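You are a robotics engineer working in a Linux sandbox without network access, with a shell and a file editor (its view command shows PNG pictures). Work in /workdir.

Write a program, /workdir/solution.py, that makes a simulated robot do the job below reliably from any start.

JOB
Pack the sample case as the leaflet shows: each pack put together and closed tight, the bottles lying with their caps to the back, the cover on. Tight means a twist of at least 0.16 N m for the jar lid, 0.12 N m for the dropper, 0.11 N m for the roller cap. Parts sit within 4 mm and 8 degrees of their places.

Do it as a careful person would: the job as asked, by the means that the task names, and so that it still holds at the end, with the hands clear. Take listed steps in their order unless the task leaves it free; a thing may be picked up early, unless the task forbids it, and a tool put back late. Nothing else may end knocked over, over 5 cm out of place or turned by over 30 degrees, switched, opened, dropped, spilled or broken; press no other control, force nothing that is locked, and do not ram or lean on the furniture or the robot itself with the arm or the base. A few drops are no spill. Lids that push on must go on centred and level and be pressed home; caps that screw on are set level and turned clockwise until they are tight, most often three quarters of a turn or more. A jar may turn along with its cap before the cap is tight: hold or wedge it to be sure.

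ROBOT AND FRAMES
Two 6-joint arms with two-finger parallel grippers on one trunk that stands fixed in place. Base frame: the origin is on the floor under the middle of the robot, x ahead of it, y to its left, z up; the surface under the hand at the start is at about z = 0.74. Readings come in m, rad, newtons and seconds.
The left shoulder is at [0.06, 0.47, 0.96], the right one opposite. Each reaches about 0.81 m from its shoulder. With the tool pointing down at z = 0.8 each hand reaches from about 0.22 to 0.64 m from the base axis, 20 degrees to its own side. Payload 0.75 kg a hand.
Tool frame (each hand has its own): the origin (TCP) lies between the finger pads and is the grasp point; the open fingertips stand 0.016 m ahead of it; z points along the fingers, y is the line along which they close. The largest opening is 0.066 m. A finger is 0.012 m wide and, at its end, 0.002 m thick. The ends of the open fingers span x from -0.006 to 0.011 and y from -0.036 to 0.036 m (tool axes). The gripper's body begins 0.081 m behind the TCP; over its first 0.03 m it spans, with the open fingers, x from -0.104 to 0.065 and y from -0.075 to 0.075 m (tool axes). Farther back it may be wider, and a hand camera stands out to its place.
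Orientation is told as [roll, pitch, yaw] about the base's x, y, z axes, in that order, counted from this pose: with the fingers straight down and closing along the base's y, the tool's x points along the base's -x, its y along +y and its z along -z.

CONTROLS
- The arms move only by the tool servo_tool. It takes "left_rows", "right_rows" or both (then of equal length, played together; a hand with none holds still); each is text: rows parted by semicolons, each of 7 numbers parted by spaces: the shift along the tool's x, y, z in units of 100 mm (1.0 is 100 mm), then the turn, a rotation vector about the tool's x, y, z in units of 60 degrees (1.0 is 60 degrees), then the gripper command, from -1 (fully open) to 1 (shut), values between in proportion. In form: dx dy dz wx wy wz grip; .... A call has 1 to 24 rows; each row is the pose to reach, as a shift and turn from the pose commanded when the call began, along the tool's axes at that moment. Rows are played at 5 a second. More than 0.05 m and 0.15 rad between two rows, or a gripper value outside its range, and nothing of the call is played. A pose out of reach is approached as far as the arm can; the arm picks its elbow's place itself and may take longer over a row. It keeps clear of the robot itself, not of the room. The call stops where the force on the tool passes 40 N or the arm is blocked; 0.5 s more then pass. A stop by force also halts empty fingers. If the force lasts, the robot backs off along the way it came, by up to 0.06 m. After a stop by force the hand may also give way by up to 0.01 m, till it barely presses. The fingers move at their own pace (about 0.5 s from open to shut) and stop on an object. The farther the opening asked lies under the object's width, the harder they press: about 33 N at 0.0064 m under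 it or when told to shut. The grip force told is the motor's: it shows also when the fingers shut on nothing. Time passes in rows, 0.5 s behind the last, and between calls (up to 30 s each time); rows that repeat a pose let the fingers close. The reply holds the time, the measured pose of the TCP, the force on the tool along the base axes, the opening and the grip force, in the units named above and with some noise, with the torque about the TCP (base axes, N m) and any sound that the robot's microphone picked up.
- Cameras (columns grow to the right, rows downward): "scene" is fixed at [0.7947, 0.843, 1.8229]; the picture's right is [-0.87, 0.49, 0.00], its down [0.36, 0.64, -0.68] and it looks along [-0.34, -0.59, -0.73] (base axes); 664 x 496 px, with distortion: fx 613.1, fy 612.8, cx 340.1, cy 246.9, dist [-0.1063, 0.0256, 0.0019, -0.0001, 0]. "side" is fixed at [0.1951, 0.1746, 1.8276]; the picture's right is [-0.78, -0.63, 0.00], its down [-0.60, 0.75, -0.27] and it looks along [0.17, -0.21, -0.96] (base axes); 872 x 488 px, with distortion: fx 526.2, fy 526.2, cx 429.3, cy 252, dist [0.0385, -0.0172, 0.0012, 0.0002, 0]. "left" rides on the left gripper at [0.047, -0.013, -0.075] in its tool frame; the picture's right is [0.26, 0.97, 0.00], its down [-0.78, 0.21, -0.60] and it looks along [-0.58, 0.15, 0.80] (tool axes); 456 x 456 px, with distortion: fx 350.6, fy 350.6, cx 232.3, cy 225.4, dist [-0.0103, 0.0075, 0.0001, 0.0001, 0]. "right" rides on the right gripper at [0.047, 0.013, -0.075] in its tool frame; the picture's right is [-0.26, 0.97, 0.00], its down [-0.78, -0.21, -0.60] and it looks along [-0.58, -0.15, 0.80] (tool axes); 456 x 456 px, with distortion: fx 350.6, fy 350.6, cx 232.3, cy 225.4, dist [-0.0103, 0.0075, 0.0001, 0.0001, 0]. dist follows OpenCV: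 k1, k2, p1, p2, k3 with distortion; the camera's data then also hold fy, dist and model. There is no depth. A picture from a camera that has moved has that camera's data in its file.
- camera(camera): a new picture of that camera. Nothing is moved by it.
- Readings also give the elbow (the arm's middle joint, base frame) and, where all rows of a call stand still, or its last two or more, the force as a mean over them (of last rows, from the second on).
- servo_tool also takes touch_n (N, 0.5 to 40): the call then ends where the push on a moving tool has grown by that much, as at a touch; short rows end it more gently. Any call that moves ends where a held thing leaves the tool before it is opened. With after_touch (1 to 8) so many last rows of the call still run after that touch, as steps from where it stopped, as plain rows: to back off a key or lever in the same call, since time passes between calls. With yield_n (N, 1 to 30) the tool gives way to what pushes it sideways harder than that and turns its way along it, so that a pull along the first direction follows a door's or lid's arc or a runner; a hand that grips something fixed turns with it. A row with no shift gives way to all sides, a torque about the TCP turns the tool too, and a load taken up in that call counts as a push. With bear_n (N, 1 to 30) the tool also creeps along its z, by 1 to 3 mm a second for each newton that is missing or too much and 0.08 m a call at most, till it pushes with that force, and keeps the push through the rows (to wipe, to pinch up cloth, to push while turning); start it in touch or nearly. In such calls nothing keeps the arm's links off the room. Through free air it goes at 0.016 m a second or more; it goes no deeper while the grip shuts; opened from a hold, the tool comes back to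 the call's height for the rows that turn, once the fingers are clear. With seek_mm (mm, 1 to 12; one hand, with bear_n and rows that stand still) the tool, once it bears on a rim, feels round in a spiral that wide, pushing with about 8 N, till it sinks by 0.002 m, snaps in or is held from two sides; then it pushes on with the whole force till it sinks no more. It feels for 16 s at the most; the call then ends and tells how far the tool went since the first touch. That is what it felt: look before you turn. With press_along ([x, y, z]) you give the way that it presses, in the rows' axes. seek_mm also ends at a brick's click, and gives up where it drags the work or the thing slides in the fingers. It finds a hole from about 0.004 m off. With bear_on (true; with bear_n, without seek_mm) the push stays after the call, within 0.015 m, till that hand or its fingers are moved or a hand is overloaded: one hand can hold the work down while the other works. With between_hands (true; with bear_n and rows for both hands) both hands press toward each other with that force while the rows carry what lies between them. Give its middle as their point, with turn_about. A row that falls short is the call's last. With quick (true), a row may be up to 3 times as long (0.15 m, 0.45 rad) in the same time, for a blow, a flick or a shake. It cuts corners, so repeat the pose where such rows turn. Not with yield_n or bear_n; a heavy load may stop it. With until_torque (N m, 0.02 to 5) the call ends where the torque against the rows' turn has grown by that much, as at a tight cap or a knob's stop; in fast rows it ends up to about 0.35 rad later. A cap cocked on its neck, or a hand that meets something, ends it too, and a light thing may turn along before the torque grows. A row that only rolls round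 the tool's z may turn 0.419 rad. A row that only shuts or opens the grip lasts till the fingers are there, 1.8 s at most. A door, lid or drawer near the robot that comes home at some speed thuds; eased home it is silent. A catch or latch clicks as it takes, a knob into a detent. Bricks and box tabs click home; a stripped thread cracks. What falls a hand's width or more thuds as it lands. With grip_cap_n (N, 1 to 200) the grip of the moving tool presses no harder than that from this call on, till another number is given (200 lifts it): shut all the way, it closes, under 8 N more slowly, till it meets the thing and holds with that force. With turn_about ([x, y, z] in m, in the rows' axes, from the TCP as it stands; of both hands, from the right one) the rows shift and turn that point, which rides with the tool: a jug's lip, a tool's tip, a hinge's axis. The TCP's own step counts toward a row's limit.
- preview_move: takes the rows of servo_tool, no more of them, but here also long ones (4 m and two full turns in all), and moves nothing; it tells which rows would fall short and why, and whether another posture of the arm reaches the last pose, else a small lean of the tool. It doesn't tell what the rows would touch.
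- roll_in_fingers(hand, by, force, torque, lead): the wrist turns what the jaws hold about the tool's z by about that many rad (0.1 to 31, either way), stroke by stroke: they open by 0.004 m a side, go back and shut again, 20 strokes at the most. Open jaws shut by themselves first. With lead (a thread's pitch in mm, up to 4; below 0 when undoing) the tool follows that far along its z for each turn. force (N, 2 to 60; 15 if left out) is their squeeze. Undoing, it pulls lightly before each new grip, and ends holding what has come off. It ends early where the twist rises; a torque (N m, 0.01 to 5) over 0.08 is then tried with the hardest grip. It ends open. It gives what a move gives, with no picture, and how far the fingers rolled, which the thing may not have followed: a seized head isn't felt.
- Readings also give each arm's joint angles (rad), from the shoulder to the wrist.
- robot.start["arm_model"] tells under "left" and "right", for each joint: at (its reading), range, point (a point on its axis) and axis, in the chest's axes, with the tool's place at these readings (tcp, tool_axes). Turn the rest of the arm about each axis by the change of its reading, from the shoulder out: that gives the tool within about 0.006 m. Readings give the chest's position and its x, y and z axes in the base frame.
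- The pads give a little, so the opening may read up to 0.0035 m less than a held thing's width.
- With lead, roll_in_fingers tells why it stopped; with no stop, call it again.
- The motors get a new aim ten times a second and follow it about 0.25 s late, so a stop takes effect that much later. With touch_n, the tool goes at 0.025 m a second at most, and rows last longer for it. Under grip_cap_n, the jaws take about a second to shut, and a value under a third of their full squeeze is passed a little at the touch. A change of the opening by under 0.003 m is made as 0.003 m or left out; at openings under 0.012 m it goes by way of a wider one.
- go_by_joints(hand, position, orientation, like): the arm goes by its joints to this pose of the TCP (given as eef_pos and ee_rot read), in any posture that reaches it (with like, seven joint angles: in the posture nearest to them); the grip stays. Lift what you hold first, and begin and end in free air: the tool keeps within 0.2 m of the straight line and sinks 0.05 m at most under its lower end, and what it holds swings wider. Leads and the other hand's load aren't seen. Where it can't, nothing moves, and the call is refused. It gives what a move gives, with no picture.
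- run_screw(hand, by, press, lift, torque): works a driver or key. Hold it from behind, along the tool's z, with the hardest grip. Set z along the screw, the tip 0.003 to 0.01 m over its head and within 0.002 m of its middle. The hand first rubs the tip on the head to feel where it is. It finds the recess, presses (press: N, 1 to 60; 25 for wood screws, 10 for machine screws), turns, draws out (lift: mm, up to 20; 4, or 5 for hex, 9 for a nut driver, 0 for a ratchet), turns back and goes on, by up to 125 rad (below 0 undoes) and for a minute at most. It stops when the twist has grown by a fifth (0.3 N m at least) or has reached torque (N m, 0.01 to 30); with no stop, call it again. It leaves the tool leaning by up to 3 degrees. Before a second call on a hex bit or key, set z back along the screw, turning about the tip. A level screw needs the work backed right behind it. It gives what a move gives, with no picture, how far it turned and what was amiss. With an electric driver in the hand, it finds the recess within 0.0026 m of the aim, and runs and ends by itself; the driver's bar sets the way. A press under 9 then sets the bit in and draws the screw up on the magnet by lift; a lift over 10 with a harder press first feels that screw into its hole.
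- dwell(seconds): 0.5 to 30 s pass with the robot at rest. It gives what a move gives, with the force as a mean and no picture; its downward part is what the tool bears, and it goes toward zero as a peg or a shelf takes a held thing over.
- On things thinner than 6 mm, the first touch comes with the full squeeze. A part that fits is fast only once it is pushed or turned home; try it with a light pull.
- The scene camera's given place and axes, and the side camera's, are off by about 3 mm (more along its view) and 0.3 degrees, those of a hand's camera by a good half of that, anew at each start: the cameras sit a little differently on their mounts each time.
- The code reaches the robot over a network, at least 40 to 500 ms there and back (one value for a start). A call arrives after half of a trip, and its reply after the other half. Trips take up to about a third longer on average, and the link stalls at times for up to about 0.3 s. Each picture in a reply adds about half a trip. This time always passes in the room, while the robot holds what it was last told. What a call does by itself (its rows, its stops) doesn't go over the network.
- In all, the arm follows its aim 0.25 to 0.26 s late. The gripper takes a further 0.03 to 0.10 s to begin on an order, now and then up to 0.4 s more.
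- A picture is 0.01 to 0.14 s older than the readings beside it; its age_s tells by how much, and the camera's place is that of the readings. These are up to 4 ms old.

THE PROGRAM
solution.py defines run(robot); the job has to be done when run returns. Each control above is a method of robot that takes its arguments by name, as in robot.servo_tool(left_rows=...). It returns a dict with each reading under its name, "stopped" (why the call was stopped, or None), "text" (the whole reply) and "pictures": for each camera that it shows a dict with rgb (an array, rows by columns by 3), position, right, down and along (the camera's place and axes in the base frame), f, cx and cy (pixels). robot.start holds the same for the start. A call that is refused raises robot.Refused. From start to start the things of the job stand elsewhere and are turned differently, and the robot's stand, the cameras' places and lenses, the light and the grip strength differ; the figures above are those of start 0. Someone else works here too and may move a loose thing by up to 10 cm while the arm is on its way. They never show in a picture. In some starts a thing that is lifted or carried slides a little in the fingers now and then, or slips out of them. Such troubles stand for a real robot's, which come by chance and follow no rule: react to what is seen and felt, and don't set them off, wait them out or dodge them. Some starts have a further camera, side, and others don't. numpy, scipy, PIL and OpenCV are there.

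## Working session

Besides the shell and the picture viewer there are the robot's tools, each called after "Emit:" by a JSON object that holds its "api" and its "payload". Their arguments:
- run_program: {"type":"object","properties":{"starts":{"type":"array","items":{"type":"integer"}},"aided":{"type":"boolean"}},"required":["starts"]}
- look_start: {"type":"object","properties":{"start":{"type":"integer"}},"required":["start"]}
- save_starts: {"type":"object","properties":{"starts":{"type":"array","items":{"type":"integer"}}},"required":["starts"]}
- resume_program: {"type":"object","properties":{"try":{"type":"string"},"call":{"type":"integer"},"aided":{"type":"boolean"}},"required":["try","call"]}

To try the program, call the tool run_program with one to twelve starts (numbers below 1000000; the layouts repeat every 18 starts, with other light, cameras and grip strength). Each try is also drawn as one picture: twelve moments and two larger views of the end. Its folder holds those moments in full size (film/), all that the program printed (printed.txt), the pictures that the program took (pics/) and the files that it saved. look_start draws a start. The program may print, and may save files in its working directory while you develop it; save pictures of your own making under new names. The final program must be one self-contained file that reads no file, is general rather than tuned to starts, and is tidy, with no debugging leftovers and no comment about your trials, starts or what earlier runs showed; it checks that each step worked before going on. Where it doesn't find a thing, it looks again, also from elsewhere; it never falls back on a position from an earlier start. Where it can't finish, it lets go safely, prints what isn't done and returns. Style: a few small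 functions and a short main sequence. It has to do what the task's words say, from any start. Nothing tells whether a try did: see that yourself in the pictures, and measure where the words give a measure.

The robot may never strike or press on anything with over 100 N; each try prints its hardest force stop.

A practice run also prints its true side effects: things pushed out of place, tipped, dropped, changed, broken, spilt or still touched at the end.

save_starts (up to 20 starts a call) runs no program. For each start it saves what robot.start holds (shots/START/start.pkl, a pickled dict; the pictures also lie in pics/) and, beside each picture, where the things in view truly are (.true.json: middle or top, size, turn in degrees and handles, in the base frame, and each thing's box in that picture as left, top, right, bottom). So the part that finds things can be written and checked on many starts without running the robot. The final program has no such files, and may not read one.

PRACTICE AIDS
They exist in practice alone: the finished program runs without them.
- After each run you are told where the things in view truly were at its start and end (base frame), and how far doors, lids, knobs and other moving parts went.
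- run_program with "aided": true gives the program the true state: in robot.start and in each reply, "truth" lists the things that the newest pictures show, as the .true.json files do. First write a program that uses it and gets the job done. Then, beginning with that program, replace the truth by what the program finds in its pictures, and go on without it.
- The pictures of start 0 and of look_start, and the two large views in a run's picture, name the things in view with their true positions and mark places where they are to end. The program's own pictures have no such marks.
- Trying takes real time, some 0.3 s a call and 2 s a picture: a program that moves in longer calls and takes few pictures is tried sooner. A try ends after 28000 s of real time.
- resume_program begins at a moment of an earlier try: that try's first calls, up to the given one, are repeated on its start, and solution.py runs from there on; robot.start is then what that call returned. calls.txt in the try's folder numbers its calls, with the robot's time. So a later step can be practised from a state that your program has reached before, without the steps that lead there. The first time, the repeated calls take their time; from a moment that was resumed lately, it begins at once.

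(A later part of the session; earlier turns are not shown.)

```bash
cd /workdir; cat src/c_vision.py src/d_arm.py
```

```text
# ---------------------------------------------------------------- pictures

def sample(image, pixels):
    """The image at these (column, row) places, zero outside it."""
    flat = pixels.reshape(-1, 2).astype(np.float32)
    grid = np.pad(flat, ((0, -len(flat) % 1024 + 1024), (0, 0))).reshape(-1, 1024, 2)
    values = cv2.remap(image, grid, None, cv2.INTER_LINEAR).reshape(-1, image.shape[2])
    return values[:len(flat)].reshape(*pixels.shape[:-1], image.shape[2])


class View:
    """An undistorted picture with its edges, and the pose that its camera was said to have."""

    def __init__(self, picture):
        self.focus = np.array([picture['f'], picture.get('fy', picture['f'])])
        self.centre = np.array([picture['cx'], picture['cy']])
        matrix = np.r_[np.c_[np.diag(self.focus), self.centre], [Z]]
        self.size = np.array(picture['rgb'].shape[1::-1])
        maps = cv2.initUndistortRectifyMap(matrix, np.array(picture.get('dist', np.zeros(5)), float), None, matrix,
                                           tuple(map(int, self.size)), cv2.CV_32FC1)
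        self.rgb = cv2.remap(np.uint8(picture['rgb']), *maps, cv2.INTER_CUBIC, borderMode=cv2.BORDER_REPLICATE)
        self.told = frame(picture['position'], picture['along'], picture['down'])
        self.pose = self.told
        self.blockers = []

    @lru_cache(8)
    def tensor(self):
        """The products of the colour gradients at each pixel, and the level under which they are faint."""
        rgb = cv2.GaussianBlur(np.float32(self.rgb), (0, 0), 0.7)
        across, down = (cv2.Scharr(rgb, -1, *order, scale=1 / 32) for order in ((1, 0), (0, 1)))
        faint = (2.5 + 0.025 * cv2.blur(rgb.mean(2), (9, 9))) ** 2
        return np.dstack([(across * across).sum(2), (across * down).sum(2), (down * down).sum(2), faint])

    @lru_cache(40)
    def flow(self, blur):
        """How clearly there is an edge at each pixel, in thousandths, as a vector at twice the angle of its normal."""
        xx, xy, yy, faint = np.moveaxis(self.tensor(), -1, 0)
        return np.int16(1000 * cv2.GaussianBlur(np.dstack([xx - yy, 2 * xy]) / (xx + yy + faint)[..., None], (0, 0), blur))

    def project(self, points):
        return points[..., :2] / np.maximum(points[..., 2:], 0.005) * self.focus + self.centre

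    def inside(self, pixels, border=3):
        return ((pixels > border) & (pixels < self.size - 1 - border)).all(-1)

    def normals(self, points, tangents):
        """The directions in the picture across edges that are given in the camera's frame."""
        along = tangents[..., :2] * points[..., 2:] - points[..., :2] * tangents[..., 2:]
        return unit(along[..., ::-1] * [1, -1])

    def hidden(self, points, but=(), extra=0.0):
        """Which points (in the camera's frame) lie behind known things other than these, grown by extra."""
        hidden = np.zeros(len(points), bool)
        for owner, shape, pose, margin in self.blockers if len(points) else ():
            middle = carry(pose, shape.middle)
            share = np.clip(points @ middle / (points ** 2).sum(1), 0, 1)
            near = norm(points * share[:, None] - middle, axis=1) < shape.radius + 0.005
            if owner not in but and near.any():
                back = inv(pose)
                hidden[near] |= shape.hides(carry(back, points[near]), back[:3, 3], margin + extra)
        return hidden

    def outline(self, shape, pose, but=(), creases=True):
        """The edge points and tangents of a shape at this pose (in the camera's frame) that are in sight."""
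        points, tangents = shape.outline(inv(pose)[:3, 3], creases)
        seen = carry(pose, points)
        keep = np.unique((self.project(seen) / 3).round() @ [1, 1j], return_index=True)[1]
        keep = np.sort(keep[self.inside(self.project(seen[keep])) & (seen[keep, 2] > 0.02)])
        keep = keep[~self.hidden(seen[keep], but)]
        return points[keep], tangents[keep]

    def agreement(self, outline, poses, blur):
        """For each pose, the sum over the outline of how clearly the picture has an edge along it (0 to 1 each)."""
        points = outline[0] @ np.swapaxes(poses[..., :3, :3], -1, -2) + poses[..., None, :3, 3]
        first = poses.reshape(-1, 4, 4)[poses.size // 32]
        u, v = self.normals(carry(first, outline[0]), outline[1] @ first[:3, :3].T).T
        return np.tensordot(sample(self.flow(blur), self.project(points)), np.c_[u * u - v * v, 2 * u * v] / 1000)

    def edges(self, outline, pose, reach):
        """How far (pixels) the picture's edges lie off the outline, their weights, the rates by a step of pose,
        and how many points match, less those that do so only because they all run one way."""
        points = carry(pose, outline[0])
        normals = self.normals(points, outline[1] @ pose[:3, :3].T)
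        steps = np.arange(-np.ceil(reach) - 1, np.ceil(reach) + 2)
        across = self.project(points)[:, None] + steps[:, None] * normals[:, None]
        aside = (normals[:, ::-1] * [1, -1])[:, None]
        xx, xy, yy, faint = np.moveaxis(sum(sample(self.tensor(), across + k * aside) for k in (-1, 0, 1)) / 3, -1, 0)
        u, v = normals.T[..., None]
        power = np.maximum(u * u * xx + 2 * u * v * xy + v * v * yy, 1e-6)
        clearness = np.maximum(2 * power - xx - yy, 0) / (xx + yy + faint + 1e-6)
        before, peak, after = (np.log(power)[:, k:len(steps) - 2 + k] for k in range(3))
        offsets = steps[1:-1] + (after - before) / np.maximum(2 * (2 * peak - before - after), 1e-6)
        weights = clearness[:, 1:-1] ** 2 * np.exp(-2 * (offsets / reach) ** 2) * ((peak > before) & (peak >= after))
        best = np.arange(len(points)), weights.argmax(1)
        pull = normals * self.focus / points[:, 2:]
        pull = np.c_[pull, -(pull * points[:, :2]).sum(1) / points[:, 2]] @ pose[:3, :3]
        weights = weights[best]
        one_way = abs((weights - weights.sum() / max(len(weights), 1)) @ (normals @ [1, 1j]) ** 2)
        return np.clip(offsets[best], -reach, reach), weights, np.c_[pull, np.cross(outline[0], pull)], weights.sum() - one_way


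class Sight(namedtuple('Sight', 'view shape but creases', defaults=[(), True])):
    """A shape in a picture; the things listed in `but` do not hide it."""

    def outline(self, pose):
        return self.view.outline(self.shape, pose, self.but, self.creases)


Fit = namedtuple('Fit', 'x spread match count information')


def fit(sights, place, spread, reaches=(6, 6, 4, 3, 2, 2, 2), x=None, worth=np.inf):
    """Finds the x, near zero within spread, for which the shapes at the poses place(x) best lie on the edges.

    Neighbouring edge points err alike, so all of a sight's points count for `worth` separate ones at the most.
    """
    spread = np.asarray(spread, float)
    x = np.zeros(len(spread)) if x is None else np.array(x, float)
    free = np.flatnonzero(spread)
    for count, reach in enumerate(reaches):
        poses = place(x)
        if count % 3 == 0:
            outlines = [sight.outline(pose) for sight, pose in zip(sights, poses)]
            nudged = [place(x + 1e-5 * np.eye(len(x))[i]) for i in free]
            rates = [np.array([small_step(pose, n[k]) for n in nudged]).T / 1e-5 for k, pose in enumerate(poses)]
        information, gradient, match = np.diag(spread[free] ** -2.0), -x[free] / spread[free] ** 2, []
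        for sight, outline, pose, rate in zip(sights, outlines, poses, rates):
            offsets, weights, pull, matched = sight.view.edges(outline, pose, reach)
            match.append(matched)
            pull, weights = pull @ rate, weights / (1 + weights.sum() / worth)
            information += pull.T @ (pull * weights[:, None])
            gradient += pull.T @ (weights * offsets)
        x[free] += np.linalg.solve(information, gradient)
    left = np.zeros(len(x))
    left[free] = np.sqrt(np.diag(inv(information)))
    return Fit(x, left, np.array(match), np.array([len(o[0]) for o in outlines]), information)


# ---------------------------------------------------------------- an arm

WIDEST = 0.0661
STIFFNESS = np.array([250, 265, 400, 60, 100, 12.0])
LEARNING = np.array([0.1, 0.25, 0.15, 0, 0, 0])
ERROR_SPREAD = np.r_[[0.03] * 6, [0.01, 0.01, 0.005, 0.006, 0.006, 0.02], 0.0012, 0.0012, 0.0025, [0.004] * 3]


class Arm:
    """One arm: its readings, their calibration, and motion that makes up for sag and friction.

    Joint angles (q) are as the motors read them. `errors` holds what lies between them and the truth:
    six joint offsets, a step of the shoulder and a step of the camera on its mount.
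    """

    def __init__(self, cell, name, side):
        self.cell, self.name, self.side = cell, name, side
        self.shoulder = shift([0.06, 0.47 * side, 0.96])
        self.signs = np.array([-side, 1, 1, -side, 1, -side])
        self.errors, self.trails = np.zeros(18), np.zeros((2, 6))
        self.grip = WIDEST
        self.home = self.posture(shift([0.28, 0.42 * side, 1.05]) @ DOWN)
        self.read(cell.robot.start)
        self.forget()

    def read(self, reply):
        q = np.delete(reply[self.name + '_joint angles'], 2) * self.signs - [0, 0, np.pi / 2, 0, 0, 0]
        told = shift(reply[self.name + '_eef_pos'])
        told[:3, :3] = Rotation.from_euler('xyz', reply[self.name + '_ee_rot']).as_matrix() @ DOWN[:3, :3]
        weights = np.repeat([8.0, 1.5], 3)
        rates, rest = jacobian(q) * weights[:, None], small_step(self.shoulder @ links(q)[2], told) * weights
        self.q = q + np.linalg.solve(rates.T @ rates + np.eye(6), rates.T @ rest)
        self.opening = reply[self.name + '_opening']
        self.holding = self.opening > 4 * MM and reply[self.name + '_grip_force'] > 1
        self.force, self.torque = np.array(reply[self.name + '_force']), np.array(reply[self.name + '_wrist_torque'])

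    def tool(self, q, errors=None):
        errors = self.errors if errors is None else errors
        return self.shoulder @ screw(errors[6:12]) @ links(q + errors[:6])[2]

    @property
    def pose(self):
        return self.tool(self.q)

    @property
    def aim(self):
        return self.tool(self.goal)

    @property
    def mount(self):
        return CAMERA[self.side] @ screw(self.errors[12:])

    def posture(self, pose, margin=0.06):
        q = posture(inv(self.shoulder @ screw(self.errors[6:12])) @ pose)
        q = None if q is None else q - self.errors[:6]
        return q if q is not None and (q > LOWEST + margin).all() and (q < HIGHEST - margin).all() else None

    def line(self, q, poses):
        """The joint angles along these poses, going on from q; None where the arm cannot follow them."""
        path = [q]
        for pose in poses:
            path.append(self.posture(pose, 0.01))
            if path[-1] is None or abs(path[-1] - path[-2]).max() > 0.45:
                return None
        return path[1:]

    def balls(self, q, opening=None, load=None):
        """Balls (x, y, z, radius) that fill forearm and hand; load adds points (tool frame) of what it holds."""
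        _, fore, tool = (self.shoulder @ screw(self.errors[6:12]) @ link for link in links(q + self.errors[:6]))
        one = FINGER_BALLS + [0, (self.opening if opening is None else opening) / 2, 0, 0]
        hand = np.vstack([one, one * [1, -1, 1, 1], PALM_BALLS] + ([] if load is None else [np.c_[load, 0 * load[:, 0]]]))
        return np.vstack([np.c_[carry(pose, balls[:, :3]), balls[:, 3]] for pose, balls in
                          ((fore, FOREARM_BALLS), (tool, hand))])

    def pieces(self, opening=None, fingers=FINGERS):
        """The fingers as (shape, pose in the tool's frame)."""
        half = (self.opening if opening is None else opening) / 2
        return [(shape, shift(Y * half * side)) for shape, side in zip(fingers, (1, -1))]

    def command(self, q):
        """The pose to order so that the joints come to rest at q and press with the force `push`."""
        sag, slack = sag_and_slack(q)
        self.leaning = np.clip(self.leaning + (q + self.trim - self.target) / 0.0015, -1, 1)
        self.goal, self.target = q, q + self.trim
        bend = self.push @ self.aim[:3, :3] @ jacobian(q)[:3] / STIFFNESS if self.push.any() else 0
        trail = self.trails.mean(0) + (slack + (self.trails[1] - self.trails[0]) / 2) * self.leaning
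        return self.shoulder @ links(self.target - sag + trail + bend)[2]

    def swing(self, q):
        """Goes straight in joint space, and learns how far the joints trail when they turn one way or the other."""
        self.trim = np.zeros(6)
        fine = [links(part)[2] for part in np.linspace(self.goal, q, 21)]
        longest = max(max(norm(step[:3]) / 0.035, norm(step[3:]) / 0.11) for step in map(small_step, fine, fine[1:]))
        count = int(max(20 * longest, abs(q - self.goal).max() / 0.15)) + 1
        self.play([q + (self.goal - q) * left / count for left in [*range(count - 1, 0, -1), 0.4, 0.1, 0]])
        self.trails += LEARNING * np.clip(q - self.q, -0.01, 0.01) * [self.leaning == -1, self.leaning == 1]

    def anchor(self):
        """Orders the present pose outright, so that the rows that follow count from a known one."""
        order = self.command(self.goal)
        like = np.insert((self.goal + [0, 0, np.pi / 2, 0, 0, 0]) * self.signs, 2, 0)
        turned = Rotation.from_matrix(order[:3, :3] @ DOWN[:3, :3]).as_euler('xyz')
        self.cell.call('go_by_joints', hand=self.name, position=order[:3, 3].tolist(), orientation=turned.tolist(),
                       like=like.tolist())
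        self.order = order

    def play(self, path):
        """Plays a row for each set of joint angles, and more where one would be too long."""
        poses = [self.order]
        for q in path:
            poses += steps(poses[-1], self.command(q), 0.047, 0.142)
        for first in range(1, len(poses), 24):
            orders = poses[first:first + 24]
            rows = [[*unscrew(inv(self.order) @ order) * np.repeat([10, 3 / np.pi], 3), 1 - 2 * self.grip / WIDEST]
                    for order in orders]
            text = ';'.join(' '.join(f'{number:.5f}' for number in row) for row in rows)
            self.order = orders[-1]
            stopped = self.cell.call('servo_tool', **{self.name + '_rows': text})['stopped']
            if stopped:
                self.forget()
            self.cell.check_holds()
            if stopped:
                raise Trouble(f'the {self.name} arm was stopped: {stopped}')

    def forget(self):
        """Takes the measured pose for the commanded one, as the robot does after a stop."""
        self.goal = self.target = self.q
        self.leaning, self.trim, self.push = np.zeros(6), np.zeros(6), np.zeros(3)
        self.order = self.shoulder @ links(self.q)[2]

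    def follow(self, poses):
        path = self.line(self.goal, poses)
        if path is None:
            raise Trouble(f'the {self.name} arm cannot reach there')
        self.play(path)

    def move(self, pose, speed=0.1):
        """Goes in a straight line."""
        self.follow(steps(self.aim, pose, speed / 5))

    @property
    def lag(self):
        return self.aim[:3, 3] - self.pose[:3, 3]

    def correct(self, free=np.zeros(3)):
        """Trims the big joints so that the next move makes up the lag, except along the direction `free`."""
        rates = self.aim[:3, :3] @ jacobian(self.goal)[:3, :3]
        lag = self.lag - free * (self.lag @ free)
        self.trim[:3] += 0.6 * np.linalg.solve(rates.T @ rates + 0.002 * np.eye(3), rates.T @ lag)

    def settle(self, within=MM, free=np.zeros(3)):
        for _ in range(3):
            if norm(self.lag - free * (self.lag @ free)) > within:
                self.correct(free)
                self.play([self.goal])

    def press(self, force):
        self.push = np.array(force, float)
        self.play([self.goal] * 2)

        self.grip = float(np.clip(opening, 0, WIDEST))
        self.play([self.goal] * 2)


def steps(start, end, length=0.02, turned=0.12):
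    """Poses along the straight way from start (left out) to end."""
    step = unscrew(inv(start) @ end)
    count = int(max(norm(step[:3]) / length, norm(step[3:]) / turned)) + 1
    return [start @ screw(step * (k + 1) / count) for k in range(count)]
```

```bash
cd /workdir; cat src/e_things.py src/f_cell.py src/g_calib.py
```

```text
# ---------------------------------------------------------------- the things (mm; z runs from the foot up)

BOARD_TOP, TABLE_TOP, FOAM_TOP = 0.75, 0.74, 26


def dome(radius, top):
    return [(radius * np.cos(a), top - radius + radius * np.sin(a)) for a in np.array([0, 30, 60, 85]) * DEG]


SHAPES = {
    'case': Shape(block(158, 254, 0, 6), np.vstack([block(144, 240, 6, 24.8), rectangle(141.6, 237.6, FOAM_TOP)]), step=4,
                  marks=[ring(27.2, FOAM_TOP, 34, 84), rectangle(48.5, 48.5, FOAM_TOP, -38, 84),
                         rectangle(108, 35.5, FOAM_TOP, 0, 18), rectangle(82.5, 22.8, FOAM_TOP, 0, -29),
                         rectangle(90, 42.4, FOAM_TOP, 0, -83)]),
    'board': Shape(block(320, 880, -10, 0), step=6),
    'leaflet': Shape(np.vstack([rectangle(2, 420, -2), rectangle(2, 420, 259, x=150)]), block(182, 418, -10, -7, x=99), step=8),
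    'hanger': Shape(block(64, 60, 0, 3), block(44, 3, 3, 61.5, y=28), block(44, 3, 3, 61.5, y=-28),
                    block(48, 60, 61.5, 64.5), step=3),
    'jar': Shape(lathe((26.2, 0), (26.2, 22)), lathe((23.8, 22), (23.8, 32)), marks=[ring(21.6, 32), ring(21.7, 4.8)],
                 clear=True),
    'cup': Shape(lathe((20, 0), (20.4, 27)), lathe((24, 27), (24, 28)), marks=[ring(18.5, 28)]),
    'liner': Shape(lathe((15, 0), (17, 6.5)), lathe((23.6, 6.5), (23.6, 8))),
    'lid': Shape(lathe((26.5, 0), (26.5, 17)), marks=[ring(24.3, 0)]),
    'dropper bottle': Shape(lathe((16.2, 0), (16.2, 52.5), (13.7, 58.2), (8.8, 61.8)), lathe((8.8, 61.8), (8.8, 76))),
    'dropper': Shape(lathe((2, -52), (3.5, -44), (3.5, 0)), lathe((11.5, 0), (11.5, 17)), lathe((6.7, 17), *dome(6.7, 42))),
    'roller bottle': Shape(lathe((8.8, 0), (9.9, 1.2), (9.9, 50.3), (8.2, 52)), lathe((7.4, 52), (7.4, 63))),
    'insert': Shape(lathe((5.2, 0), (5.4, 8)), lathe((7.5, 8), (7.5, 16)), lathe(*dome(4.5, 20)), step=1),
    'roller cap': Shape(lathe((10, 0), (10, 26.4)), marks=[ring(8.3, 0)]),
    'perfume bottle': Shape(block(23, 39.4, 0.2, 59.8), lathe((8.3, 59.8), (8.3, 71)), lathe((5.6, 71), (5.6, 82))),
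    'perfume cap': Shape(lathe((11.3, 0), (11.3, 27)), marks=[ring(8.3, 0)]),
    'compact': Shape(block(45.2, 45.2, 0, 18), marks=[ring(10.9, 18), ring(13.1, 18)]),
    'cover': Shape(block(248, 152, 0, 56), lathe((11.7, 56), (11.7, 74.3)), clear=True, step=4),
}
HANGING = shift(Z * 64.5 * MM)
TABLE = Shape(block(900, 1300, -300, -10, x=285), block(3000, 200, -300, 1000, y=-750), step=500)
STAND = Shape(block(430, 1210, 760, 835, x=-30), *(np.vstack([ring(radius, z, 60, y, 12) for z in (835, top)])
                                                   for y in (470, -470) for radius, top in ((110, 855), (80, 1020))), step=500)
UNKNOWN = Shape(block(900, 1400, -120, 0, x=640), step=500)


class Thing:
    """Something with a shape and a pose, which is given in the frame of its parent: a hand, a thing or the room."""

    def __init__(self, name, shape):
        self.name, self.shape = name, shape
        self.parent, self.local, self.last = None, None, None
        self.tight = False

    @property
    def known(self):
        return self.local is not None and (not isinstance(self.parent, Thing) or self.parent.known)

    @property
    def pose(self):
        return self.local if self.parent is None else self.parent.pose @ self.local

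    @property
    def root(self):
        """The hand that carries it, or the lowest thing of its pack."""
        return self if self.parent is None else self.parent.root if isinstance(self.parent, Thing) else self.parent

    @property
    def base(self):
        """The lowest thing of its pack, case and hanger left out."""
        return self.parent if isinstance(self.parent, Thing) and self.parent.name not in ('case', 'hanger') else self

    def distance(self, points):
        return self.shape.distance(carry(inv(self.pose), points))

    def put(self, pose, parent=None):
        self.parent, self.local = parent, pose if parent is None else inv(parent.pose) @ pose

    def lose(self):
        self.last, self.parent, self.local = self.pose, None, None

    def seen(self, view):
        """Its pose in the camera's frame when the picture was taken."""
        moved = view.hands[self.root][0] @ inv(self.root.pose) if self.root in view.hands else np.eye(4)
        return inv(view.pose) @ moved @ self.pose

    @property
    def middle(self):
        return carry(self.pose, self.shape.middle)

    def bears(self, other):
        return other is self or isinstance(other.parent, Thing) and self.bears(other.parent)


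# ---------------------------------------------------------------- the work cell

class Cell:
    """Both arms, what is known of the things, and moves that keep clear of them."""

    def __init__(self, robot):
        self.robot = robot
        self.left, self.right = self.arms = Arm(self, 'left', 1), Arm(self, 'right', -1)
        self.things = {name: Thing(name, shape) for name, shape in SHAPES.items()}
        self.room, self.heard = [], ''
        self.random = np.random.default_rng(0)

    def __getitem__(self, name):
        return self.things[name]

    def call(self, control, **arguments):
        try:
            reply = getattr(self.robot, control)(**arguments)
        except self.robot.Refused as refusal:
            raise Trouble(f'{control} was refused: {refusal}')
        if 'time_s' in reply:
            self.heard += ''.join(line for line in reply['text'].splitlines() if line.startswith('heard'))
            for arm in self.arms:
                arm.read(reply)
        return reply

    def other(self, arm):
        return self.right if arm is self.left else self.left

    def known(self):
        return [thing for thing in self.things.values() if thing.known]

    def loose(self):
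        """The things that rest by themselves and that anybody may move."""
        return [thing for thing in self.known() if thing.parent is None and thing.name not in ('board', 'leaflet')]

    def held(self, arm):
        return next((thing for thing in self.known() if thing.parent is arm), None)

    def check_holds(self):
        """Raises Trouble if a hand no longer has its thing."""
        for arm, other in self.arms, self.arms[::-1]:
            if (thing := self.held(arm)) and not arm.holding:
                thing.put(thing.pose, other) if other.holding and not self.held(other) else thing.lose()
                raise Trouble(f'the {thing.name} slipped out of the {arm.name} hand')

    def pack(self, root):
        """Everything that a hand carries, or a thing with all that is on it."""
        return [thing for thing in self.known() if thing.root is root]

    def on(self, thing):
        """A thing with all that is on it."""
        return [part for part in self.things.values() if thing.bears(part)]

    def look(self, arm=None):
        """A picture from a hand's camera, or else from the scene camera."""
        self.call('dwell', seconds=0.5)
        self.check_holds()
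        name = arm.name if arm else 'scene'
        view = View(self.call('camera', camera=name)['pictures'][name])
        view.arm, view.hands = arm, {hand: (hand.pose, hand.opening) for hand in self.arms}
        if arm:
            view.q, view.rest = arm.q, inv(arm.shoulder @ links(arm.q)[2] @ CAMERA[arm.side]) @ view.told
            view.pose = arm.pose @ CAMERA[arm.side] @ view.rest @ screw(arm.errors[12:])
        self.furnish(view)
        return view

    def furnish(self, view):
        """Tells a view all that is known to stand in its way."""
        view.blockers = [(thing, thing.shape, thing.seen(view), 0.5 * MM) for thing in self.known()
                         if not thing.shape.clear and thing.name != 'board']
        for hand, (pose, opening) in view.hands.items():
            tool, margin = (inv(hand.mount), 0.7 * MM) if hand is view.arm else (inv(view.pose) @ pose, 2 * MM)
            view.blockers += [((hand, k), shape, tool @ at, margin) for k, (shape, at) in enumerate(hand.pieces(opening))]
            view.blockers += [] if hand is view.arm else [(hand, PALM, tool, margin)]

    def load(self, arm):
        """Points (tool frame) on all that a hand carries."""
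        back = inv(arm.pose)
        return np.vstack([np.zeros((0, 3))] + [carry(back @ thing.pose, thing.shape.skin) for thing in self.pack(arm)])

    def obstacles(self, arm, but=()):
        things = [(thing.shape, thing.pose) for thing in self.known() if thing.root is not arm and thing not in but]
        things += [(STAND, np.eye(4)), *self.room] + ([(TABLE, self['board'].pose)] if self['board'].known else [])
        return [(shape, carry(pose, shape.middle), inv(pose)) for shape, pose in things]

    def clearance(self, arm, path, opening=None, load=None, but=(), obstacles=None):
        """How far the arm and its load stay from everything else on this path, up to 40 mm."""
        load = self.load(arm) if load is None else load
        balls = np.vstack([arm.balls(q, opening, load) for q in path])
        least = 40 * MM
        for shape, middle, back in self.obstacles(arm, but) if obstacles is None else obstacles:
            near = balls[norm(balls[:, :3] - middle, axis=1) < balls[:, 3] + shape.radius + least]
            least = np.min(shape.distance(carry(back, near[:, :3])) - near[:, 3], initial=least)
        other = self.other(arm)
        return least if other in but else min(least, between_balls(balls, other.balls(other.q)))

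    def park(self, arm):
        if not self.pack(arm) and arm.goal is not arm.home:
            self.travel(arm, arm.home, alone=False)
            arm.goal = arm.home

    def rise(self, arm):
        """Lifts a hand and its load above whatever may stand on the table."""
        q, load = arm.goal, self.load(arm)
        while (arm.balls(q, None, load) @ [0, 0, 1, -1]).min() < BOARD_TOP + 0.085 and q[1] > LOWEST[1] + 0.1:
            q = q - 0.03 * np.eye(6)[1]
        if q is not arm.goal:
            self.travel(arm, q, alone=False)

    @contextmanager
    def wary(self, height):
        """Keeps the arms out of the room over the table up to this height, where there may be things not yet seen."""
        self.room.append((UNKNOWN, shift(Z * (BOARD_TOP + height))))
        try:
            yield
        finally:
            self.room.pop()

    def travel(self, arm, goal, margin=20 * MM, alone=True):
        """Takes the arm to these joint angles on a free way, which may begin and end close to things."""
        if alone:
            self.park(self.other(arm))
        start, load, obstacles = arm.goal, self.load(arm), self.obstacles(arm)
        ends = [(arm.tool(q)[:3, 3], self.clearance(arm, [q], load=load, obstacles=obstacles)) for q in (start, goal)]

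        def free(a, b):
            shares = np.linspace(0, 1, int(abs((b - a) * [4, 4, 3, 2, 2, 1]).max() / 0.1) + 2)[1:]
            for share in sorted(shares, key=lambda s: round(s * len(shares)) % 4):
                q = a + share * (b - a)
                at = arm.tool(q)[:3, 3]
                needed = min(margin, *(room - 2 * MM + 0.15 * norm(at - end) for end, room in ends))
                if self.clearance(arm, [q], load=load, obstacles=obstacles) < needed:
                    return False
            return True

        for q in find_way(start, goal, free, self.random):
            arm.swing(q)


def between_balls(a, b):
    return (cdist(a[:, :3], b[:, :3]) - a[:, 3:] - b[:, 3]).min()


def find_way(start, goal, free, random):
    """Joint angles to pass from start to goal, each step free: straight, or by growing a tree from both ends."""
    trees, lift = ([[start]], [[goal]]), np.array([0, -1, 0, 0, 0, 0.0])
    if free(start, goal):
        return [goal]
    for count in range(400):
        own, far = trees[count % 2], trees[1 - count % 2]
        way = own[0] if count < 8 else own[random.integers(len(own))]
        step = lift * 0.1 * (1 + count // 2) if count < 8 else random.normal(0.2 * lift, 0.3) * random.uniform(0.3, 1.5)
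        new = np.clip(way[-1] + step, LOWEST + 0.05, HIGHEST - 0.05)
        if not free(way[-1], new):
            continue
        own.append(way + [new])
        meeting = min(far, key=lambda other: norm(other[-1] - new) + other[-1][1])
        if free(new, meeting[-1]):
            whole = own[-1] + meeting[::-1]
            return (whole[::-1] if count % 2 else whole)[1:]
    raise Trouble('found no free way')


# ---------------------------------------------------------------- calibration

def grid(*axes):
    return np.array(list(itertools.product(*axes)))


def span(half, step):
    return np.arange(-round(half / step), round(half / step) + 1) * step


def looking_at(cell, arm, target, distances, count, tilt=0.9):
    """Random postures, well clear of everything, in which the hand's camera looks at the target."""
    found, obstacles = [], cell.obstacles(arm)
    for _ in range(40 * count):
        lean = heading(cell.random.uniform(0, 2 * np.pi)) * tilt * cell.random.uniform() ** 0.5
        camera = shift(target) @ turn(lean) @ turn(Z * cell.random.uniform(0, 2 * np.pi)) @ DOWN
        tool = camera @ shift(-Z * cell.random.uniform(*distances)) @ turn(-X * 10 * DEG) @ inv(arm.mount)
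        q = arm.posture(tool, 0.15)
        if q is not None and cell.clearance(arm, [q], obstacles=obstacles) > 30 * MM:
            found.append(q)
        if len(found) == count:
            break
    return found


def camera_at(arm, q, rest, errors):
    return arm.tool(q, errors) @ CAMERA[arm.side] @ rest @ screw(errors[12:])


def most_telling(arm, options, count):
    """The postures that together tell most about the arm's errors, in an order that keeps the way short."""
    rates = []
    for q in options:
        poses = [camera_at(arm, q, np.eye(4), errors) for errors in np.vstack([np.zeros(18), np.diag(ERROR_SPREAD)])]
        rates.append(np.array([small_step(poses[0], pose) for pose in poses[1:]]) / np.repeat([0.001, 0.003], 3))
    information, chosen = np.eye(18), []
    for _ in range(min(count, len(options))):
        best = np.argmax([np.linalg.slogdet(information + rate @ rate.T)[1] for rate in rates])
        information += rates[best] @ rates[best].T
        chosen.append(options.pop(best))
        del rates[best]
    order = [arm.q]
    while chosen:
        order.append(chosen.pop(np.argmin([norm(q - order[-1]) for q in chosen])))
    return order[1:]


def measure_mount(arm, views):
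    """Where the camera sits on the hand, from the open fingers in its pictures."""
    sights = [Sight(view, shape, [(arm, k)], False) for view in views for k, shape in enumerate(FINGER_TIPS)]

    def place(x):
        return [inv(CAMERA[arm.side] @ screw(x)) @ pose for _, pose in arm.pieces(WIDEST)] * len(views)

    shifts = grid(span(5 * MM, 0.5 * MM), span(5 * MM, 0.5 * MM), span(9 * MM, MM), [0], [0], [0])
    score = 0
    for sight, pose in zip(sights[:4], place(np.zeros(6))):
        poses = np.repeat(pose[None], len(shifts), 0)
        poses[:, :3, 3] -= shifts[:, :3]
        score += sight.view.agreement(sight.outline(pose), poses, 1.5)
    return fit(sights, place, ERROR_SPREAD[12:] * 3, (5, 4, 3, 2, 2), shifts[score.argmax()])


def aim_at_case(cell, view, doubt):
    """Corrects a view's pose, which may be turned by doubt (rad), by the case in its picture."""
    case = cell['case']
    cell.furnish(view)
    sight, seen = Sight(view, case.shape, [case]), case.seen(view)
    turns = grid([0], [0], [0], span(doubt, 0.007), span(doubt, 0.007), span(doubt / 2, 0.025))
    best = turns[view.agreement(sight.outline(seen), np.array([screw(-step) for step in turns]) @ seen, 1.5).argmax()]
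    found = fit([sight], lambda x: [inv(screw(x)) @ seen], [0.02] * 3 + [0.1] * 3, (8, 8, 6, 4, 3, 2), best)
    view.pose = view.pose @ screw(found.x)
    cell.furnish(view)
    return found.match[0] / max(found.count[0], 50) > 0.3


def aim_at_board(cell, views):
    """Corrects the views' poses and the board's place beside the case; gives the firmness of each view's pose."""
    case, board = cell['case'], cell['board']

    def place(x):
        return [inv(view.pose @ screw(step)) @ pose for view, step in zip(views, x[6:].reshape(-1, 6))
                for pose in (case.pose, board.pose @ screw(x[:6]))]

    found = fit([Sight(view, thing.shape, [thing]) for view in views for thing in (case, board)], place,
                [0.004, 0.004, 0, 0, 0, 0.01] + ([0.02] * 3 + [0.1] * 3) * len(views), (8, 8, 6, 4, 3, 2, 2, 2))
    board.put(board.pose @ screw(found.x[:6]))
    for view, step in zip(views, found.x[6:].reshape(-1, 6)):
        view.pose = view.pose @ screw(step)
    return [firmness(found.information[k:k + 6, k:k + 6] / 3, 0.0004, 0.0012) for k in range(3, 6 * len(views), 6)]


def firmness(information, shifted, turned):
    """Weights for the misses of a pose that a fit knows this well, and that is further off by these amounts."""
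    return np.linalg.cholesky(inv(inv(information) + np.diag(np.repeat([shifted, turned], 3) ** 2))).T


def calibrate(cell, arm):
    """Finds an arm's errors from pictures of the case, taken in very different postures; gives these pictures."""
    views = []
    for q in most_telling(arm, looking_at(cell, arm, cell['case'].pose[:3, 3], (0.24, 0.36), 90), 8):
        cell.travel(arm, q, 25 * MM)
        views.append(cell.look(arm))
    mount = measure_mount(arm, views)
    mount_weights = firmness(mount.information / 30, 0.0002, 0.0005)
    errors = np.r_[arm.errors[:12], mount.x]
    for doubt in (0.14, 0.03):
        for view in views:
            view.pose = camera_at(arm, view.q, view.rest, errors)
        good = [view for view in views if aim_at_case(cell, view, doubt)]
        weights = aim_at_board(cell, good)

        def misses(x):
            return np.concatenate([x / ERROR_SPREAD, mount_weights @ (x[12:] - mount.x)] + [
                weight @ small_step(view.pose, camera_at(arm, view.q, view.rest, x)) for view, weight in zip(good, weights)])

        errors = least_squares(misses, errors, loss='cauchy', f_scale=2.0, x_scale=ERROR_SPREAD).x
    note('calibrated', arm.name, (errors * 1000).round(1), norm(misses(errors)[18:].reshape(-1, 6), axis=1).round(1), cell['board'].pose[:2, 3] * 1000)
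    if (norm(misses(errors)[24:].reshape(-1, 6), axis=1) < 7).sum() < 5:
        raise Trouble(f'could not calibrate the {arm.name} arm')
    arm.errors = errors
    return views
```

```bash
cd /workdir; cat src/h_measure.py src/i_skills.py
```

```text
# ---------------------------------------------------------------- measuring things that are about where they should be

class Match(namedtuple('Match', 'share count')):
    """The share of an outline that lies on edges, and the number of its points in sight."""

    @property
    def evidence(self):
        return (self.share - 0.1) * self.count ** 0.5


Guess = namedtuple('Guess', 'evidence pose parent', defaults=[None])


def best_guess(guesses):
    return max(guesses, key=lambda guess: guess.evidence, default=Guess(0, None))


class Freedom:
    """How far a thing, with all that is on it, may be off: three shifts (mm) and three turns (degrees) in given axes."""

    def __init__(self, cell, thing, shifts, turns, axes):
        self.thing, self.spread = thing, np.r_[np.multiply(shifts, MM), np.multiply(turns, DEG)]
        self.parts = [(part, inv(thing.pose) @ part.pose) for part in cell.on(thing)]
        self.pivot = inv(thing.pose) @ axes

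    def move(self, step):
        return self.pivot @ screw(step) @ inv(self.pivot)

    def sights(self, view):
        return [(Sight(view, part.shape, [part]), self.thing.seen(view), local) for part, local in self.parts]

    def search(self, views, fine=MM):
        """The step, on a grid over the whole spread, with most of the outline on edges."""
        sizes = np.repeat([fine, 1.5 * fine / self.thing.shape.radius], 3)
        axes = [span(2.5 * spread, size) if spread > size else [0] for spread, size in zip(self.spread, sizes)]
        shifts, scored = grid(*axes[:3]), []
        for turned in grid(*axes[3:]):
            score = -0.5 * ((shifts / self.spread[:3]) ** 2).sum(1) - 0.5 * ((turned / self.spread[3:]) ** 2).sum()
            for sight, seen, local in (row for view in views for row in self.sights(view)):
                poses = np.repeat([seen @ self.move([0, 0, 0, *turned]) @ local], len(shifts), 0)
                outline = sight.outline(poses[0])
                poses[:, :3, 3] += shifts @ (seen @ self.pivot)[:3, :3].T
                score += sight.view.agreement(outline, poses, 1.2)
            scored.append((score.max(), *shifts[score.argmax()], *turned))
        return np.array(max(scored)[1:])


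def adjust(cell, views, *freedoms, wobble=0.0, search=True):
    """Moves things to where the pictures show them; the cameras after the first may be off by wobble (mm). Gives a Match each."""
    for view in views:
        cell.furnish(view)
    rows = [(i, len(freedoms) + k, *row) for i, freedom in enumerate(freedoms)
            for k, view in enumerate(views) for row in freedom.sights(view)]

    def place(x):
        x = x.reshape(-1, 6)
        moves = [freedom.move(step) for freedom, step in zip(freedoms, x)] + [screw(step) for step in x[len(freedoms):]]
        return [moves[k] @ seen @ moves[i] @ local for i, k, _, seen, local in rows]

    spread = [freedom.spread for freedom in freedoms] + [np.repeat([wobble * MM * (k > 0), 0], 3) for k in range(len(views))]
    first = [freedom.search(views[:1] if wobble else views) if search else np.zeros(6) for freedom in freedoms]
    reaches = (4, 4, 3, 2, 2, 2) if search else (7, 5, 4, 3, 2, 2)
    found = fit([row[2] for row in rows], place, np.ravel(spread), reaches, np.r_[np.ravel(first), [0] * 6 * len(views)], 8)
    for freedom, step in zip(freedoms, found.x.reshape(-1, 6)):
        freedom.thing.local = freedom.thing.local @ freedom.move(step)
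    owners = np.array([row[0] for row in rows])
    counts = np.bincount(owners, found.count)
    matches = [Match(*pair) for pair in zip(np.bincount(owners, found.match) / np.maximum(counts, 20), counts)]
    H.STATE.get('quiet') or note('  adjust', *[(f.thing.name, (x * [1e3, 1e3, 1e3, 57, 57, 57]).round(1).tolist(), round(float(s.share), 2)) for f, x, s in zip(freedoms, found.x.reshape(-1, 6), matches)], found.count)
    return matches


def resting(cell, thing, doubt=2.0, height=0.1):
    tilt = 2 if abs(thing.pose[2, 2] * norm(thing.pose[:2, 2])) > 0.03 else 0.05
    return Freedom(cell, thing, [doubt, doubt, height], [tilt, tilt, min(2 * doubt, 0.05 * doubt / thing.shape.radius)], shift(thing.middle))


def in_hand(cell, thing, doubt=1.5):
    return Freedom(cell, thing, [doubt, 0.3, doubt], [1, 3 * doubt, 1], thing.root.pose @ shift(PADS))


def in_other_hand(cell, thing, doubt=2.5):
    return Freedom(cell, thing, [doubt] * 3, [doubt / 2] * 3, shift(thing.middle))


def is_absent(match):
    return match.share < 0.15 and match.count > 20


def confirm(thing, match):
    """Gives a thing up for lost if it does not show where it should."""
    if is_absent(match):
        thing.lose()
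        raise Trouble(f'the {thing.name} is not where it was')


def measure_held(cell, view, thing):
    """Measures how a thing lies in the hand, also if it has slid. Of the cover, the hand's camera sees too little."""
    start, tries = thing.local, []
    H.STATE['quiet'] = 1
    for doubt in () if thing.name == 'cover' else (1, 1.5, 4.5):
        thing.local = start
        adjust(cell, [view], in_hand(cell, thing, doubt), search=doubt > 1)
        match, = adjust(cell, [view], in_hand(cell, thing), search=False)
        tries.append(Guess(match.evidence - 0.1 * doubt, thing.local))
    thing.local = best_guess(tries).pose if tries else start
    H.STATE['quiet'] = 0
    note('  held', thing.name, np.array([t.evidence for t in tries]), tries and match.share, (small_step(shift(PADS), thing.local @ inv(start) @ shift(PADS)) * [1e3, 1e3, 1e3, 57, 57, 57]).round(1))


# ---------------------------------------------------------------- planning grasps

ROUND, SQUARE, FLAT = np.arange(0, 360, 15), np.arange(0, 360, 90), np.array([0, 180])
TOP, SIDE, BOTTOM = (0, 10, 20, 30), (90, 75, 105, 60, 120, 50, 130), (180, 170, 160, 150)
Grip = namedtuple('Grip', 'pose width bonus')
Way = namedtuple('Way', 'score pose start')
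Plan = namedtuple('Plan', 'score arm grip way')


def grips(width, station, leans, back, azimuths=ROUND):
    """Tool poses in a thing's frame, the first lean preferred. Lean is 0 from its top, 90 from its side (degrees);
    the fingertips reach `back` past its axis at the height `station` (mm)."""
    return [Grip(frame(Z * station * MM, heading(azimuth) * np.sin(lean * DEG) - Z * np.cos(lean * DEG),
                       heading(azimuth + side * np.pi / 2)) @ shift(np.array([-3, 0, back - 16.4]) * MM), width * MM, -0.05 * rank)
            for rank, lean in enumerate(leans) for azimuth in azimuths * DEG for side in ((1, -1) if lean % 180 else (1,))]


def watchful(options):
    """The grips from which the camera sees past the thing to what is under it; best if it looks a little aslant."""
    slants = [angle(grip.pose[:3, :3] @ (CAMERA[1][:3, 3] * [1, 0, 1] - PADS), Z) / DEG for grip in options]
    return [grip._replace(bonus=grip.bonus - 0.3 * (slant < 15)) for grip, slant in zip(options, slants) if slant < 60]


FITTING = {
    'jar': grips(51.2, 26, TOP, 8),
    'cup': grips(46.8, 27, TOP, 3),
    'liner': grips(46.6, 7, TOP, 2.5),
    'lid': grips(53.4, 12, TOP, 8),
    'dropper': watchful(grips(23, 11, TOP + (45, 60), 6)),
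    'insert': watchful(grips(14.8, 13.5, (60, 70, 50), 4) + grips(14.8, 13.5, TOP, 4)),
    'roller cap': watchful(grips(20, 17, (60, 70, 50), 6) + grips(20, 17, TOP, 8)),
    'perfume cap': watchful(grips(22.6, 17, TOP, 8) + grips(22.6, 17, (60, 70, 50), 6)),
    'dropper bottle': grips(32.2, 38, (120, 110, 100, 130), 4),
    'roller bottle': grips(19.8, 38, (120, 110, 100, 130), 4),
    'perfume bottle': grips(39.6, 40, (120, 110, 100, 130), 2, FLAT),
    'compact': grips(45.2, 14, TOP, 3, SQUARE),
    'cover': grips(23, 66, TOP + (40, 50), 7),
}
FOOT = {
    'jar': grips(51.2, 8, [180], 6),
    'cup': grips(40, 8, BOTTOM, 6),
    'liner': grips(32.5, 3, BOTTOM, 2.5),
    'lid': grips(53.4, 4, BOTTOM, 4),
    'dropper': grips(23, 6, SIDE, 6),
    'insert': grips(10.6, 3, BOTTOM, 3),
    'roller cap': grips(20, 6, BOTTOM, 5),
    'perfume cap': grips(22.6, 6, BOTTOM, 5),
    'dropper bottle': grips(32.2, 8, [180], 6),
    'roller bottle': grips(19.8, 8, [180], 6),
    'perfume bottle': grips(39.6, 8, BOTTOM, 6, FLAT),
    'compact': grips(45.2, 4, BOTTOM, 3, SQUARE),
    'cover': [],
}
CARRYING = {
    **FITTING,
    'jar': FITTING['jar'] + grips(51.2, 13, SIDE, 6),
    'cup': FITTING['cup'] + grips(40.4, 12, SIDE, 6),
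    'dropper': FITTING['dropper'] + grips(23, 8.5, SIDE, 6),
    'insert': grips(14.8, 12, SIDE, 4) + grips(14.8, 13, TOP, 4),
    'roller cap': grips(20, 13.5, SIDE, 6) + grips(20, 17, TOP, 8),
    'perfume cap': grips(22.6, 13.5, SIDE, 6) + grips(22.6, 17, TOP, 8),
    'dropper bottle': grips(32.2, 38, SIDE + (140, 40), 6),
    'roller bottle': grips(19.8, 38, SIDE + (140, 40, 30), 6),
    'perfume bottle': grips(39.6, 42, SIDE + (140, 40), 5, FLAT) + grips(39.6, 54, TOP, 6, FLAT) + grips(39.6, 18, (130, 140, 150), 5, FLAT),
}
SQUEEZE = {'cup': 3 * MM, 'liner': 3 * MM}
LIFTS = {'dropper': 80 * MM, 'cover': 65 * MM}


def grips_on(cell, thing, table):
    """A thing's grips in one of these tables; once the lid is on, the jar is taken by that."""
    lid = cell['lid']
    if lid.parent is thing and table is not FOOT:
        return [grip._replace(pose=lid.local @ grip.pose) for grip in table['lid']]
    return table[thing.name]


def spun(pose, azimuths=ROUND):
    return [pose @ turn(Z * azimuth * DEG) for azimuth in azimuths]


def backed(pose, by=45 * MM):
    return pose @ shift(-Z * by)


def raised(pose, by):
    return shift(Z * by) @ pose


def lift(thing):
    return LIFTS.get(thing.name, 40 * MM)


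def wide(grip, spare=16 * MM):
    return min(grip.width + spare, WIDEST)


def ease(q):
    """From 1 for a posture far from all limits down to 0."""
    return min(1, *((q - LOWEST) / 0.4), *((HIGHEST - q) / 0.4)) - 0.05 * abs(q[3])


def best_way(cell, arm, poses, exits, opening, but=(), floor=-np.inf):
    """The best way to one of these tool poses, if any scores above floor; 2 is the most, for an easy posture with
    room round it. A straight move must be free to each of exits(pose), and the way starts at the first of them."""
    found = [(ease(q) - 0.3 * (1 + (pose @ arm.mount)[2, 2]), index, q)
             for index, pose in enumerate(poses) if (q := arm.posture(pose)) is not None]
    best, other, nothing = None, cell.other(arm), np.zeros((0, 3))
    ignored = [cell['board'], *but] + [other] * (not cell.pack(other))
    for score, index, q in sorted(found, reverse=True):
        if score + 1 <= floor:
            break
        lines = [arm.line(q, steps(poses[index], end)) for end in exits(poses[index])]
        if None in lines:
            continue
        balls = arm.balls(q, opening)
        above = cell['board'].distance(balls[:, :3]) - balls[:, 3]
        room = min(cell.clearance(arm, [q] + sum(lines, []), opening, nothing, ignored), above[balls[:, 3] > 8 * MM].min())
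        score = min(score, *(ease(line[-1]) + 0.2 for line in lines)) + min(room / (12 * MM), 1)
        if room > 1.5 * MM and score > floor and above.min() > 0.3 * MM:
            floor, best = score, Way(score, poses[index], lines[0][-1])
    return best


def way_down(cell, arm, thing, grip, goals, but=(), floor=-np.inf):
    """The best way to set a thing, held by this grip, at one of the goals; `but` are the things that it goes into."""
    def exits(at):
        return [raised(at, lift(thing)), backed(at, 30 * MM)] + [raised(step @ at, 12 * MM) for step in lead]

    case = cell['case']
    lead = [case.pose @ step @ inv(case.pose) for step in SEATS[thing.name].lead if case in but]
    return best_way(cell, arm, [goal @ grip.pose for goal in goals], exits, wide(grip, 8 * MM), [*cell.on(thing), *but], floor)


def holds(cell, arms, thing, options, pose):
    """The plans to take a thing that rests at pose, the best first."""
    upright = [grip for grip in options if abs(pose[2, :3] @ grip.pose[:3, 1]) < 0.2 and pose[2, :3] @ grip.pose[:3, 2] < -0.3]
    found = [(arm, grip, best_way(cell, arm, [pose @ grip.pose], lambda at: [backed(at), raised(at, lift(thing))], wide(grip),
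                                  cell.on(thing.base))) for arm in arms for grip in upright]
    return sorted((Plan(way.score + grip.bonus, arm, grip, way) for arm, grip, way in found if way), key=lambda plan: -plan.score)


def plan_move(cell, thing, plans, goals, but=(), floor=0.0):
    """The best of these holds for setting the thing at one of the goals, if it scores above floor."""
    best = None
    for plan in plans:
        down = plan.score > floor and way_down(cell, plan.arm, thing, plan.grip, goals, but, floor - plan.grip.bonus)
        if down:
            floor = min(plan.score, down.score + plan.grip.bonus)
            best = plan._replace(score=floor)
    return best


def stance(shape, tipped):
    """The pose of a shape that rests at the origin, tipped by 0 (standing), 90 (lying) or other degrees."""
    corners = carry(turn(Y * tipped * DEG), shape.corners)
    return shift(-(corners.min(0) + corners.max(0) * [1, 1, 0]) / [2, 2, 1]) @ turn(Y * tipped * DEG)


def rests(thing):
    """How far a thing may be tipped (degrees) when it is set down, the nearest to its present stance first."""
    width, _, height = np.ptp(thing.shape.corners, axis=0)
    options = [90] if thing.name in ('dropper', 'insert') else [0, 180] if width > height else [0, 90]
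    return sorted(options, key=lambda tipped: abs(tipped * DEG - angle(thing.pose[:3, 2], Z)))


def alike(thing, pose):
    """The poses in which a thing fills the same room."""
    return spun(pose, ROUND if thing.shape.round and abs(pose[2, 2]) < 0.5 else FLAT)


def free_places(cell, thing, tipped, count=400):
    """Random poses on the board that leave room round the thing."""
    others = [row for row in cell.obstacles(None, [cell['board'], *cell.on(thing)]) if row[0] is not TABLE]
    skin = np.vstack([carry(inv(thing.pose) @ part.pose, part.shape.skin) for part in cell.on(thing)])
    for _ in range(count):
        x, y, yaw = cell.random.uniform(-1, 1, 3) * [0.14, 0.42, np.pi]
        place = screw([x, y, 0, 0, 0, yaw]) @ stance(thing.shape, tipped)
        points = carry(cell['board'].pose @ place, skin)
        if ((abs(carry(place, skin)[:, :2]) < [0.148, 0.42]).all()
                and all(shape.distance(carry(back, points)).min() > 18 * MM for shape, _, back in others)):
            yield cell['board'].pose @ place


# ---------------------------------------------------------------- taking and setting down

def creep_to(arm, pose, along):
    """Goes the last stretch to pose, making up the lag on the way."""
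    arm.move(shift(-along * 8 * MM) @ pose)
    arm.correct()
    arm.move(shift(-along * 3 * MM) @ pose, 0.03)
    arm.correct()
    arm.move(pose, 0.03)


def close_on(arm, thing, grip):
    """Goes in from the side of the grip, shuts the fingers and tells if the thing is between them."""
    creep_to(arm, thing.pose @ grip.pose, arm.aim[:3, 2])
    arm.grip = grip.width - SQUEEZE.get(thing.name, grip.width)
    arm.play([arm.goal] * 5)
    note('  closed on', thing.name, arm.opening * 1000, arm.lag * 1000)
    return arm.holding and -2.6 * MM < arm.opening - grip.width < 2 * MM


def centred(arm, thing):
    """The pose in the hand of a thing that the fingers have drawn to the middle between them."""
    local = inv(arm.pose) @ thing.pose
    return shift(-Y * carry(local, Z * np.clip((PADS - local[:3, 3]) @ local[:3, 2], 0, 0.08))[1]) @ local


def approach(cell, arm, way, opening):
    """Goes to the start of a way and takes a picture from there."""
    cell.park(cell.other(arm))
    arm.grip = opening
    cell.travel(arm, way.start)
    return cell.look(arm)


def grasp(cell, thing, plan):
    note('grasp', thing.name, plan.arm.name, plan.score, plan.way.start)
    base, view = thing.base, approach(cell, plan.arm, plan.way, wide(plan.grip))
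    confirm(base, *adjust(cell, [view], resting(cell, base)))
    H.check(cell, base)
    if not close_on(plan.arm, thing, plan.grip):
        base.lose()
        raise Trouble(f'missed the {thing.name}')


def lift_off(cell, arm, thing):
    thing.parent, thing.local = arm, centred(arm, thing)
    arm.move(raised(arm.aim, lift(thing)))
    measure_held(cell, cell.look(arm), thing)


def lower(arm, pose):
    """Goes down to pose in short steps, or till something holds the hand up; gives how far above pose it is."""
    lags = []
    for step in steps(arm.aim, pose, 4 * MM):
        lags.append(arm.lag[2] * 1000)
        if arm.lag[2] < -4.5 * MM:
            break
        arm.move(step, 0.011)
    note('    lowered', np.array(lags).round(1), arm.lag * 1000, 'tips', ((arm.balls(arm.q) @ [0, 0, 1, -1]).min() - BOARD_TOP) * 1000, 'over', (arm.pose[2, 3] - pose[2, 3]) * 1000)
    return arm.pose[2, 3] - pose[2, 3]


def present_grip(thing):
    return Grip(inv(thing.local), thing.root.opening, 0)


def carry_over(cell, thing, goals, but=()):
    """Brings a held thing above the goal that suits the arm best; gives that goal and a picture from there."""
    arm = thing.root
    way = way_down(cell, arm, thing, present_grip(thing), goals, but)
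    if not way:
        raise Trouble(f'found no way to set the {thing.name} down')
    cell.travel(arm, way.start)
    goal, view = way.pose @ thing.local, cell.look(arm)
    measure_held(cell, view, thing)
    return goal, view


def set_down(cell, thing, goals):
    arm, (goal, _) = thing.root, carry_over(cell, thing, goals)
    arm.move(raised(goal @ inv(thing.local), 6 * MM))
    arm.settle()
    lower(arm, raised(goal @ inv(thing.local), -1.5 * MM))
    let_go(arm, thing, goal)


def let_go(arm, thing, pose, parent=None, rise=0.0):
    arm.move(raised(arm.aim, rise - arm.lag[2]))
    thing.put(pose, parent)
    release(arm, 30 * MM)


def release(arm, back=45 * MM):
    arm.set_grip(arm.opening + 8 * MM)
    arm.move(backed(arm.aim, back))


def put_aside(cell, thing):
    """Sets a held thing down at a free place, if need be from a little above it; tells if there was a way."""
    for drop, tipped in itertools.product((0, 3 * MM, 6 * MM), rests(thing)):
        goals = [raised(goal, drop) for pose in free_places(cell, thing, tipped, 150) for goal in alike(thing, pose)]
        if way_down(cell, thing.root, thing, present_grip(thing), goals):
            set_down(cell, thing, goals)
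            thing.put(raised(thing.pose, -drop))
            return True
    return False


def relocate(cell, thing, tipped, rate, floor):
    """Sets a thing down at a free place, if one rates above floor and an arm can take it there; with a low floor, by any grip."""
    empty_hands(cell)
    plans, best = holds(cell, cell.arms, thing, grips_on(cell, thing, CARRYING), thing.pose), None
    if floor <= 0.3:
        plans = [plan._replace(score=plan.score + max(0, 1.2 - plans[0].score)) for plan in plans]
    for pose in free_places(cell, thing, tipped):
        if floor > min(1.6, plans[0].score - 0.1 if plans else 0):
            break
        plan = plan_move(cell, thing, plans, alike(thing, pose), floor=floor)
        score = plan and min(plan.score, rate(pose))
        if plan and score > floor:
            best, floor = (plan, pose), score + 0.05
    note('relocate', thing.name, floor, best and best[1][:3, 3])
    if best:
        grasp(cell, thing, best[0])
        lift_off(cell, best[0].arm, thing)
        set_down(cell, thing, alike(thing, best[1]))
    return bool(best)


def make_room(cell, thing):
    """Moves the nearest loose part away from a thing that is hemmed in."""
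    parts = [part for part in cell.loose() if part is not thing and part.name in CARRYING and part.distance(thing.middle) < 0.08]
    return any(relocate(cell, part, rests(part)[0], lambda pose: 1.7 * (norm(pose[:3, 3] - thing.middle) > 0.14), 0.3)
               for part in sorted(parts, key=lambda part: part.distance(thing.middle)))
```

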